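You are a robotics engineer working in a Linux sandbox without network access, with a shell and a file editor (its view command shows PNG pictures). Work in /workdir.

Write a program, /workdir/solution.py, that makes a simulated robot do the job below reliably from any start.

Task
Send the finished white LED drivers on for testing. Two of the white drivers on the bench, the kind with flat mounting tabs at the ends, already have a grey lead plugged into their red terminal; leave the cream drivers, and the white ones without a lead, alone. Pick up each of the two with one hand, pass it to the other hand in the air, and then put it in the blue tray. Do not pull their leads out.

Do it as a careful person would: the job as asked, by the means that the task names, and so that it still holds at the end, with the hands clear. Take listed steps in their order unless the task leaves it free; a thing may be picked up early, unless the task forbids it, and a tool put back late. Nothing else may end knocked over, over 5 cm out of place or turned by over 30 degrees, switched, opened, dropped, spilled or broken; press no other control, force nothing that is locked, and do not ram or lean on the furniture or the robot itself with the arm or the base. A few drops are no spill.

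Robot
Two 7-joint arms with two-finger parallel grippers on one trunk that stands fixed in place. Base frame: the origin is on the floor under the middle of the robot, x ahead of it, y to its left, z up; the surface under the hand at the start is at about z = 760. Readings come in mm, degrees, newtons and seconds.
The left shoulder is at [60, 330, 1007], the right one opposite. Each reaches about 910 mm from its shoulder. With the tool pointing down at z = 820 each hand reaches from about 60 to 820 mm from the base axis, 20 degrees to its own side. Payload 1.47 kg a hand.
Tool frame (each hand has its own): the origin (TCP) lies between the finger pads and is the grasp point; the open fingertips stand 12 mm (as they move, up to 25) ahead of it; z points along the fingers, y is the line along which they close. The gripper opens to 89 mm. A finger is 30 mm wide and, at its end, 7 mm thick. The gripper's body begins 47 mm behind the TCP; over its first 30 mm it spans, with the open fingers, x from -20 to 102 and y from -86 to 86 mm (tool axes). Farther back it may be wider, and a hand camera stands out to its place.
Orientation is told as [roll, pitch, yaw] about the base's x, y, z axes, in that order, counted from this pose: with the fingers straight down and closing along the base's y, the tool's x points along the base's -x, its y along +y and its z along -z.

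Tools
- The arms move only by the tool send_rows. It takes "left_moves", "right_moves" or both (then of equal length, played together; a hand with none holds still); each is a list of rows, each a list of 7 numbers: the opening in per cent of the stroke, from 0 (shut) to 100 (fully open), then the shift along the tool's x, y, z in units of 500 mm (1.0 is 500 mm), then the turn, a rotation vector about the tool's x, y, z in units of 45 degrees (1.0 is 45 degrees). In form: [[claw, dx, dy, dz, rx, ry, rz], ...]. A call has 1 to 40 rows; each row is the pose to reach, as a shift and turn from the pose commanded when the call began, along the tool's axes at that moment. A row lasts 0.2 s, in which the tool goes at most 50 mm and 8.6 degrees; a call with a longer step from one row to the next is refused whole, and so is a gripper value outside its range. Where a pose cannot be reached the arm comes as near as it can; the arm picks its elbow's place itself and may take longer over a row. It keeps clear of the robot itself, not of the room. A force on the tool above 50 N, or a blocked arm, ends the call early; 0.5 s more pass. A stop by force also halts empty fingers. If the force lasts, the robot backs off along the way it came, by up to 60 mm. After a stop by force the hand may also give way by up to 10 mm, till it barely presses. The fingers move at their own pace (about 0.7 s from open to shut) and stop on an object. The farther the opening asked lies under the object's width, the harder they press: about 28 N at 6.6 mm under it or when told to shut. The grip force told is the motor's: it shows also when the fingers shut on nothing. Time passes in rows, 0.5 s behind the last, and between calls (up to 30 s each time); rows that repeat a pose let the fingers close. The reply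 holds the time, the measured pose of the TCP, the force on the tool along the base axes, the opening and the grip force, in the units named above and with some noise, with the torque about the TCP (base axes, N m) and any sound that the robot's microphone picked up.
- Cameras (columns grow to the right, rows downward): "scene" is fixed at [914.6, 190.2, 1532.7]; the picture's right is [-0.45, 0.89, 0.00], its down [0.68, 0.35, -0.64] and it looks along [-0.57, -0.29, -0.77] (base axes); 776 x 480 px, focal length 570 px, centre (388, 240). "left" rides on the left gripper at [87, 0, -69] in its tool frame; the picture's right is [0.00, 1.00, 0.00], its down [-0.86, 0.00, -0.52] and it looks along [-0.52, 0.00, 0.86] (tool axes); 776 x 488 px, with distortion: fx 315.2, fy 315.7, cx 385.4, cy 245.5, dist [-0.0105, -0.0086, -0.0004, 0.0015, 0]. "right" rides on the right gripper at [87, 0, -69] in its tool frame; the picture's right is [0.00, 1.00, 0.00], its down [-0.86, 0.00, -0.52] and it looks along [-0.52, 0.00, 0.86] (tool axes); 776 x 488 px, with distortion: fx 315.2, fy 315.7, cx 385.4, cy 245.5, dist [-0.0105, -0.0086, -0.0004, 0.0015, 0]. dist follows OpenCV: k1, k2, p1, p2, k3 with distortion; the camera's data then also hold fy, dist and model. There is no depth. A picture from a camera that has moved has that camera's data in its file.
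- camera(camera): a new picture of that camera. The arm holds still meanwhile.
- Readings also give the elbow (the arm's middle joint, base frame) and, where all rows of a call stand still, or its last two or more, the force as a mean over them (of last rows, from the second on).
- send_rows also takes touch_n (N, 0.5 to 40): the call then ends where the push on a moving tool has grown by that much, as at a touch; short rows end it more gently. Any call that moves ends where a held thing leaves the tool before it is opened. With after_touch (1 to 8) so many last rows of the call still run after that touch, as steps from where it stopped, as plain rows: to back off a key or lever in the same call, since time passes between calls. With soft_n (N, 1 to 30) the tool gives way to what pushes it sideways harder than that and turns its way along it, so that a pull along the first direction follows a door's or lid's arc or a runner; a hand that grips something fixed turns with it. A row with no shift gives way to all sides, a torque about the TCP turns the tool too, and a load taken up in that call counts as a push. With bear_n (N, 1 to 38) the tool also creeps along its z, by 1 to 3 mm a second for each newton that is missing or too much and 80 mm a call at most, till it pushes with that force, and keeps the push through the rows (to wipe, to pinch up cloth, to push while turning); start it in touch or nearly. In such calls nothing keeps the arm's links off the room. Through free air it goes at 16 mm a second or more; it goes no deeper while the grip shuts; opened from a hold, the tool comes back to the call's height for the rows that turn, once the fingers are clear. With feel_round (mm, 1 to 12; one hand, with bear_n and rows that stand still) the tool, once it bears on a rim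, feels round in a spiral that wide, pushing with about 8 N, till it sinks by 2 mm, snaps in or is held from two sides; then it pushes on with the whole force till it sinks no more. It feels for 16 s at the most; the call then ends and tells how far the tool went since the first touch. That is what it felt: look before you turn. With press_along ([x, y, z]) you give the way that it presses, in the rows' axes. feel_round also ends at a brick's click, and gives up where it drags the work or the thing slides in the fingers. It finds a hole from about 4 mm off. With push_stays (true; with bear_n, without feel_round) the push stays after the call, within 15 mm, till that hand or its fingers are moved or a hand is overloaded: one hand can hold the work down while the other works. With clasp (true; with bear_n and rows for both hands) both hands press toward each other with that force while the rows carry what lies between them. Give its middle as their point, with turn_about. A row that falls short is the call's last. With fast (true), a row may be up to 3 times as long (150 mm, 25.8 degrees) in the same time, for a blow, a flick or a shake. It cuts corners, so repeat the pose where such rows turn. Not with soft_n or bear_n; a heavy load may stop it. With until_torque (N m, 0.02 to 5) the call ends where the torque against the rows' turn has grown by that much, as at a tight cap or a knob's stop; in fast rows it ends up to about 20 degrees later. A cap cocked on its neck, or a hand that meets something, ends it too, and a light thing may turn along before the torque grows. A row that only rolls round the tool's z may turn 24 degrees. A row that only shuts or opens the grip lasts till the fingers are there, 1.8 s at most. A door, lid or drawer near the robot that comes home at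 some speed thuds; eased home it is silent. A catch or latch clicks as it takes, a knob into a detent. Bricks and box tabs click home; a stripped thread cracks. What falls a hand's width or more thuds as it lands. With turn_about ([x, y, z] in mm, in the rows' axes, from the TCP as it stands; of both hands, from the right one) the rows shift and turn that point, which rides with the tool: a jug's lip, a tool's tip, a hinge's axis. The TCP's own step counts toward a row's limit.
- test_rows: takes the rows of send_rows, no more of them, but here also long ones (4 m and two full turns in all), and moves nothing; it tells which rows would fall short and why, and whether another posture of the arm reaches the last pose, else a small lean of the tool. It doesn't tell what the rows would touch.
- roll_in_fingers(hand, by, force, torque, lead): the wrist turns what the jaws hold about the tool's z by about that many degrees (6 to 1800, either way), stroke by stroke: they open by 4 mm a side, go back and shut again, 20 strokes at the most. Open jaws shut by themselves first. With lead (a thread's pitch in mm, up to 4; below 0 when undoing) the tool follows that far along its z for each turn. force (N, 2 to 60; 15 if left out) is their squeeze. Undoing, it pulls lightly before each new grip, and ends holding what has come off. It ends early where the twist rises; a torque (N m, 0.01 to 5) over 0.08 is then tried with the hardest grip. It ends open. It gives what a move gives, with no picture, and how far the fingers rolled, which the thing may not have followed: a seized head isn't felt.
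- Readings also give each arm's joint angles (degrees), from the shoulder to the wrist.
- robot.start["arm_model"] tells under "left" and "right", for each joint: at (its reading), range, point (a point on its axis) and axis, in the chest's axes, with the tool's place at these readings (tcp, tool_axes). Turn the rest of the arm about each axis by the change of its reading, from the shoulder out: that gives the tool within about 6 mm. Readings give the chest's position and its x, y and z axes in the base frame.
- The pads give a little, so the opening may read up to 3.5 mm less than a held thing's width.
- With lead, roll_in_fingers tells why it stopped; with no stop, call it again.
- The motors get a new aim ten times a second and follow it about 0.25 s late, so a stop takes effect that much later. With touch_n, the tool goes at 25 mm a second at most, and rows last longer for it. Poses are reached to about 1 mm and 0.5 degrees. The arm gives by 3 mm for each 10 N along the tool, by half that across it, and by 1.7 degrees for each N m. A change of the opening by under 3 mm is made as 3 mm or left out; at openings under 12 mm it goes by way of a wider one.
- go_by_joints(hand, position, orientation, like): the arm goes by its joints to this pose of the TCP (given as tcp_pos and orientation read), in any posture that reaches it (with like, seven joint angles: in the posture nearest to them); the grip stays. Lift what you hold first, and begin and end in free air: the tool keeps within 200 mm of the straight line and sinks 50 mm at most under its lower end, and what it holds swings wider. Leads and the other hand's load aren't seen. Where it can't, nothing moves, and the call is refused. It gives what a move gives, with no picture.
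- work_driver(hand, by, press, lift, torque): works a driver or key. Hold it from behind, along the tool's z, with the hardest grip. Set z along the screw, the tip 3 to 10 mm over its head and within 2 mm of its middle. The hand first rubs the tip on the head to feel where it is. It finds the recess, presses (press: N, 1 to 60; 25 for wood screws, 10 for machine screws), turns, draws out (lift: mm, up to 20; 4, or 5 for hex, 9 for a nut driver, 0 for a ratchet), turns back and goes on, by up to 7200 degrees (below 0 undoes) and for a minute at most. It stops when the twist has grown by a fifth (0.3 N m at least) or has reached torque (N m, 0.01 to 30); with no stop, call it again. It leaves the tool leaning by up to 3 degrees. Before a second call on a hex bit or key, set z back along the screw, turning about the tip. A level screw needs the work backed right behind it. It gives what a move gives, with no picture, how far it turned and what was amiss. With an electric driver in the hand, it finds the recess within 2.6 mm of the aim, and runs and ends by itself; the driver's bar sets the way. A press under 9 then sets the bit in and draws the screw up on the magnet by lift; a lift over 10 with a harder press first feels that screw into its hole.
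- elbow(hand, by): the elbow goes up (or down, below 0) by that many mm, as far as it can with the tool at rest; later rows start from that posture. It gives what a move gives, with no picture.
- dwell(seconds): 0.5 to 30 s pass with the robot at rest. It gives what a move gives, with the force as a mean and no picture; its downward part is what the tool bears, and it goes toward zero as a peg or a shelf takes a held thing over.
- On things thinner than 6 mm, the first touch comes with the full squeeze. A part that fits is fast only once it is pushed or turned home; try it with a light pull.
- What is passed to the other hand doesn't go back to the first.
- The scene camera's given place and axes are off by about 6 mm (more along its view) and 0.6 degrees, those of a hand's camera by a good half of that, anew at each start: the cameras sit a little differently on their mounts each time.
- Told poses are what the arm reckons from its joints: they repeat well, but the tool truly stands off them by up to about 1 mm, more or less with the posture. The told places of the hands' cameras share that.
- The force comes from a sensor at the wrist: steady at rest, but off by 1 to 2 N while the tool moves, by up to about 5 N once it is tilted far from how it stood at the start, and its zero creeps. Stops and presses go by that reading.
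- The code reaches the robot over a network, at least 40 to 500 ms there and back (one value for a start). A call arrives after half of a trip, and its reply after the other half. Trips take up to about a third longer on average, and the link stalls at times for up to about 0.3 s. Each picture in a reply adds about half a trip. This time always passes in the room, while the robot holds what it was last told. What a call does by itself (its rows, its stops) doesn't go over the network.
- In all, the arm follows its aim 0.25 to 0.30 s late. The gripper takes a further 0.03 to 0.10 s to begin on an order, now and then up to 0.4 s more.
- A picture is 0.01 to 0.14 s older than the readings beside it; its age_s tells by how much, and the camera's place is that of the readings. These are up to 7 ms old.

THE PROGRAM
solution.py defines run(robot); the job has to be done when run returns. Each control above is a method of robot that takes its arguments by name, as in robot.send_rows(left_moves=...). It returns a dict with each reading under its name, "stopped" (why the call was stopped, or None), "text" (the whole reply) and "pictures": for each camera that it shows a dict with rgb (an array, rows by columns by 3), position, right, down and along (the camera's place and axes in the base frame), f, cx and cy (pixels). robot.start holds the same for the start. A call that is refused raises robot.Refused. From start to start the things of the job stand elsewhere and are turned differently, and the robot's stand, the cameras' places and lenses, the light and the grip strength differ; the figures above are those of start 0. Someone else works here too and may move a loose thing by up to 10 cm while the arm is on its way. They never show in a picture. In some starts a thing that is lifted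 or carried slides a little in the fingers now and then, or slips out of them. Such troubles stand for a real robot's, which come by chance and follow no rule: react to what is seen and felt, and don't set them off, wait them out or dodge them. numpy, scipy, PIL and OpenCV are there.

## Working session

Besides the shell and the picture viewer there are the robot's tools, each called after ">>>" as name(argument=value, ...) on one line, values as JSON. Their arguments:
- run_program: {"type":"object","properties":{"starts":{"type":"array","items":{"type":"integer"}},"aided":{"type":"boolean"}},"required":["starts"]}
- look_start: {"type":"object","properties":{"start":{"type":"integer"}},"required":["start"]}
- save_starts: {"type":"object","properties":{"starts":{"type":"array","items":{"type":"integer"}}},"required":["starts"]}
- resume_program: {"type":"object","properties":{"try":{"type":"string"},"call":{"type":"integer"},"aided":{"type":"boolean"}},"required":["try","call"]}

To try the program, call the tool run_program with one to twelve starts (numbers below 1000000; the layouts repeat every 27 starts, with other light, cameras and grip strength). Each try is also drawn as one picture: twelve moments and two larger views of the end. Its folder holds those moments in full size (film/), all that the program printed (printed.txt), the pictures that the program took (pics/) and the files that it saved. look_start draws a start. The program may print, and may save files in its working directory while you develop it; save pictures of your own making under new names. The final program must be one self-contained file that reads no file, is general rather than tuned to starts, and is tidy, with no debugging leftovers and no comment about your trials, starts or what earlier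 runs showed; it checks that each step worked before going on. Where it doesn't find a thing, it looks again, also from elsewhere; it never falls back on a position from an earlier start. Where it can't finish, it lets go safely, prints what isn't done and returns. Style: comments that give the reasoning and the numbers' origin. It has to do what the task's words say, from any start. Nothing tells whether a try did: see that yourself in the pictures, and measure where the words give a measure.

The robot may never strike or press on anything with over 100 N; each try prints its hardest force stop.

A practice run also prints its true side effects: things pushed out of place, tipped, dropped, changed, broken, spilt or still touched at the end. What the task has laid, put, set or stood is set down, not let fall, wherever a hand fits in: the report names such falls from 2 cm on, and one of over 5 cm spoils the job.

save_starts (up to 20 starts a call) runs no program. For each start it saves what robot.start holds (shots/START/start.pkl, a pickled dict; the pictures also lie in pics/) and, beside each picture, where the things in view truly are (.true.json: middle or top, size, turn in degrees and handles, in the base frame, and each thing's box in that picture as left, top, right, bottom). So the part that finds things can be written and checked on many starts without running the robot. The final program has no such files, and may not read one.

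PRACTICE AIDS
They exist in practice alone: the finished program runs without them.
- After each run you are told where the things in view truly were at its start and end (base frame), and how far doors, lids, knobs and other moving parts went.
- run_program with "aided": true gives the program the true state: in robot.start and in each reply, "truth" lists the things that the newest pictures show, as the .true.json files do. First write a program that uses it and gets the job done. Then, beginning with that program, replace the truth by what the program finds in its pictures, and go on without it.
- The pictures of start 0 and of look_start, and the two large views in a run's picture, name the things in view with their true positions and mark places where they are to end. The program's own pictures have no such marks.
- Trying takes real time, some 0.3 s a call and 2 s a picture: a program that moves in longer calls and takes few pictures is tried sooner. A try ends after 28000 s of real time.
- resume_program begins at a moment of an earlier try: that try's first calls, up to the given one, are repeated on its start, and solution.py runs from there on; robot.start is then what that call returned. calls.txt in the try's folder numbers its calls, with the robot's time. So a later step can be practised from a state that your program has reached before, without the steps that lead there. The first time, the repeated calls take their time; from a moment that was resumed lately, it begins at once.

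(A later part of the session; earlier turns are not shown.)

View /workdir/dev/t.jpg

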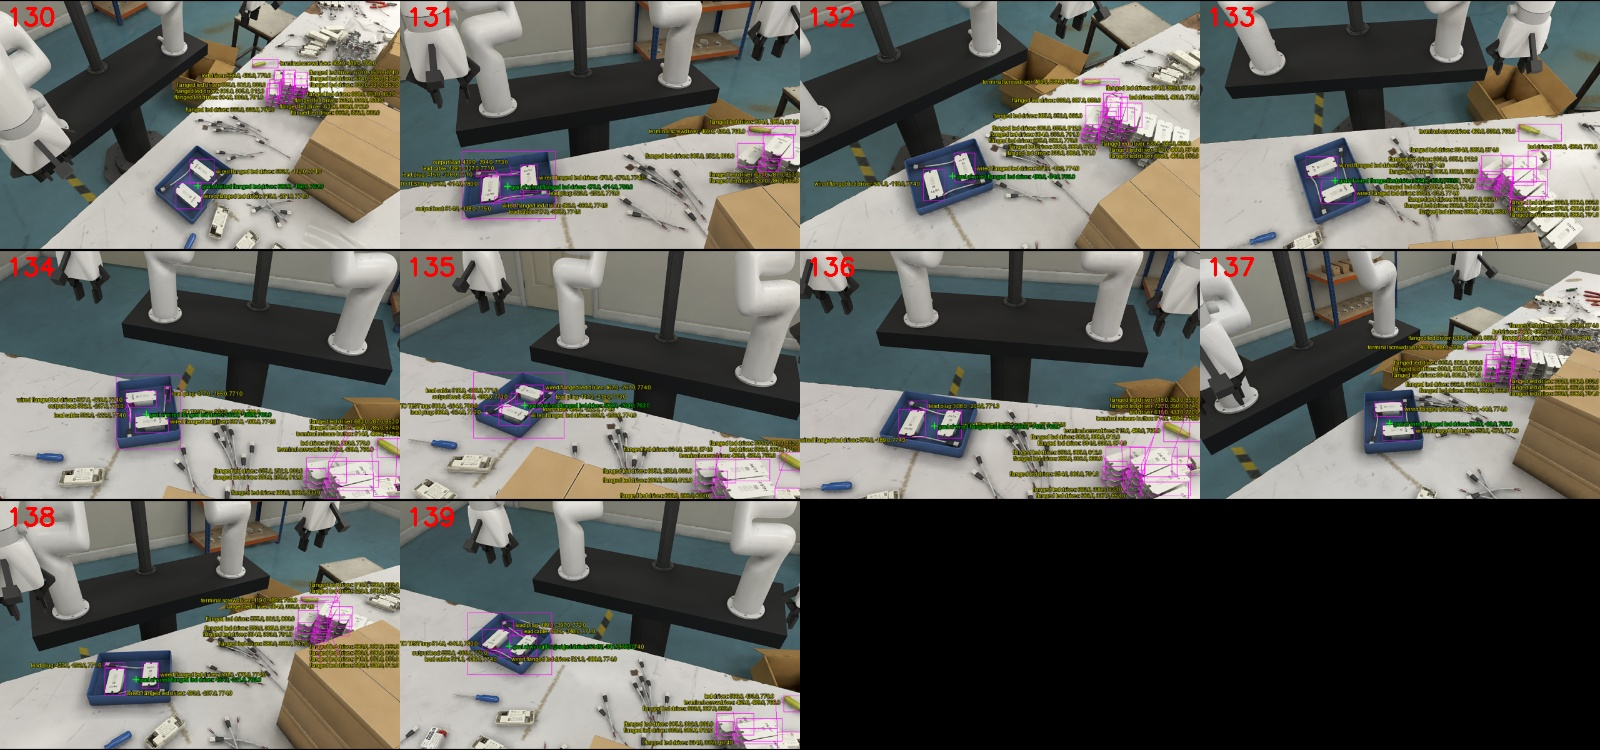

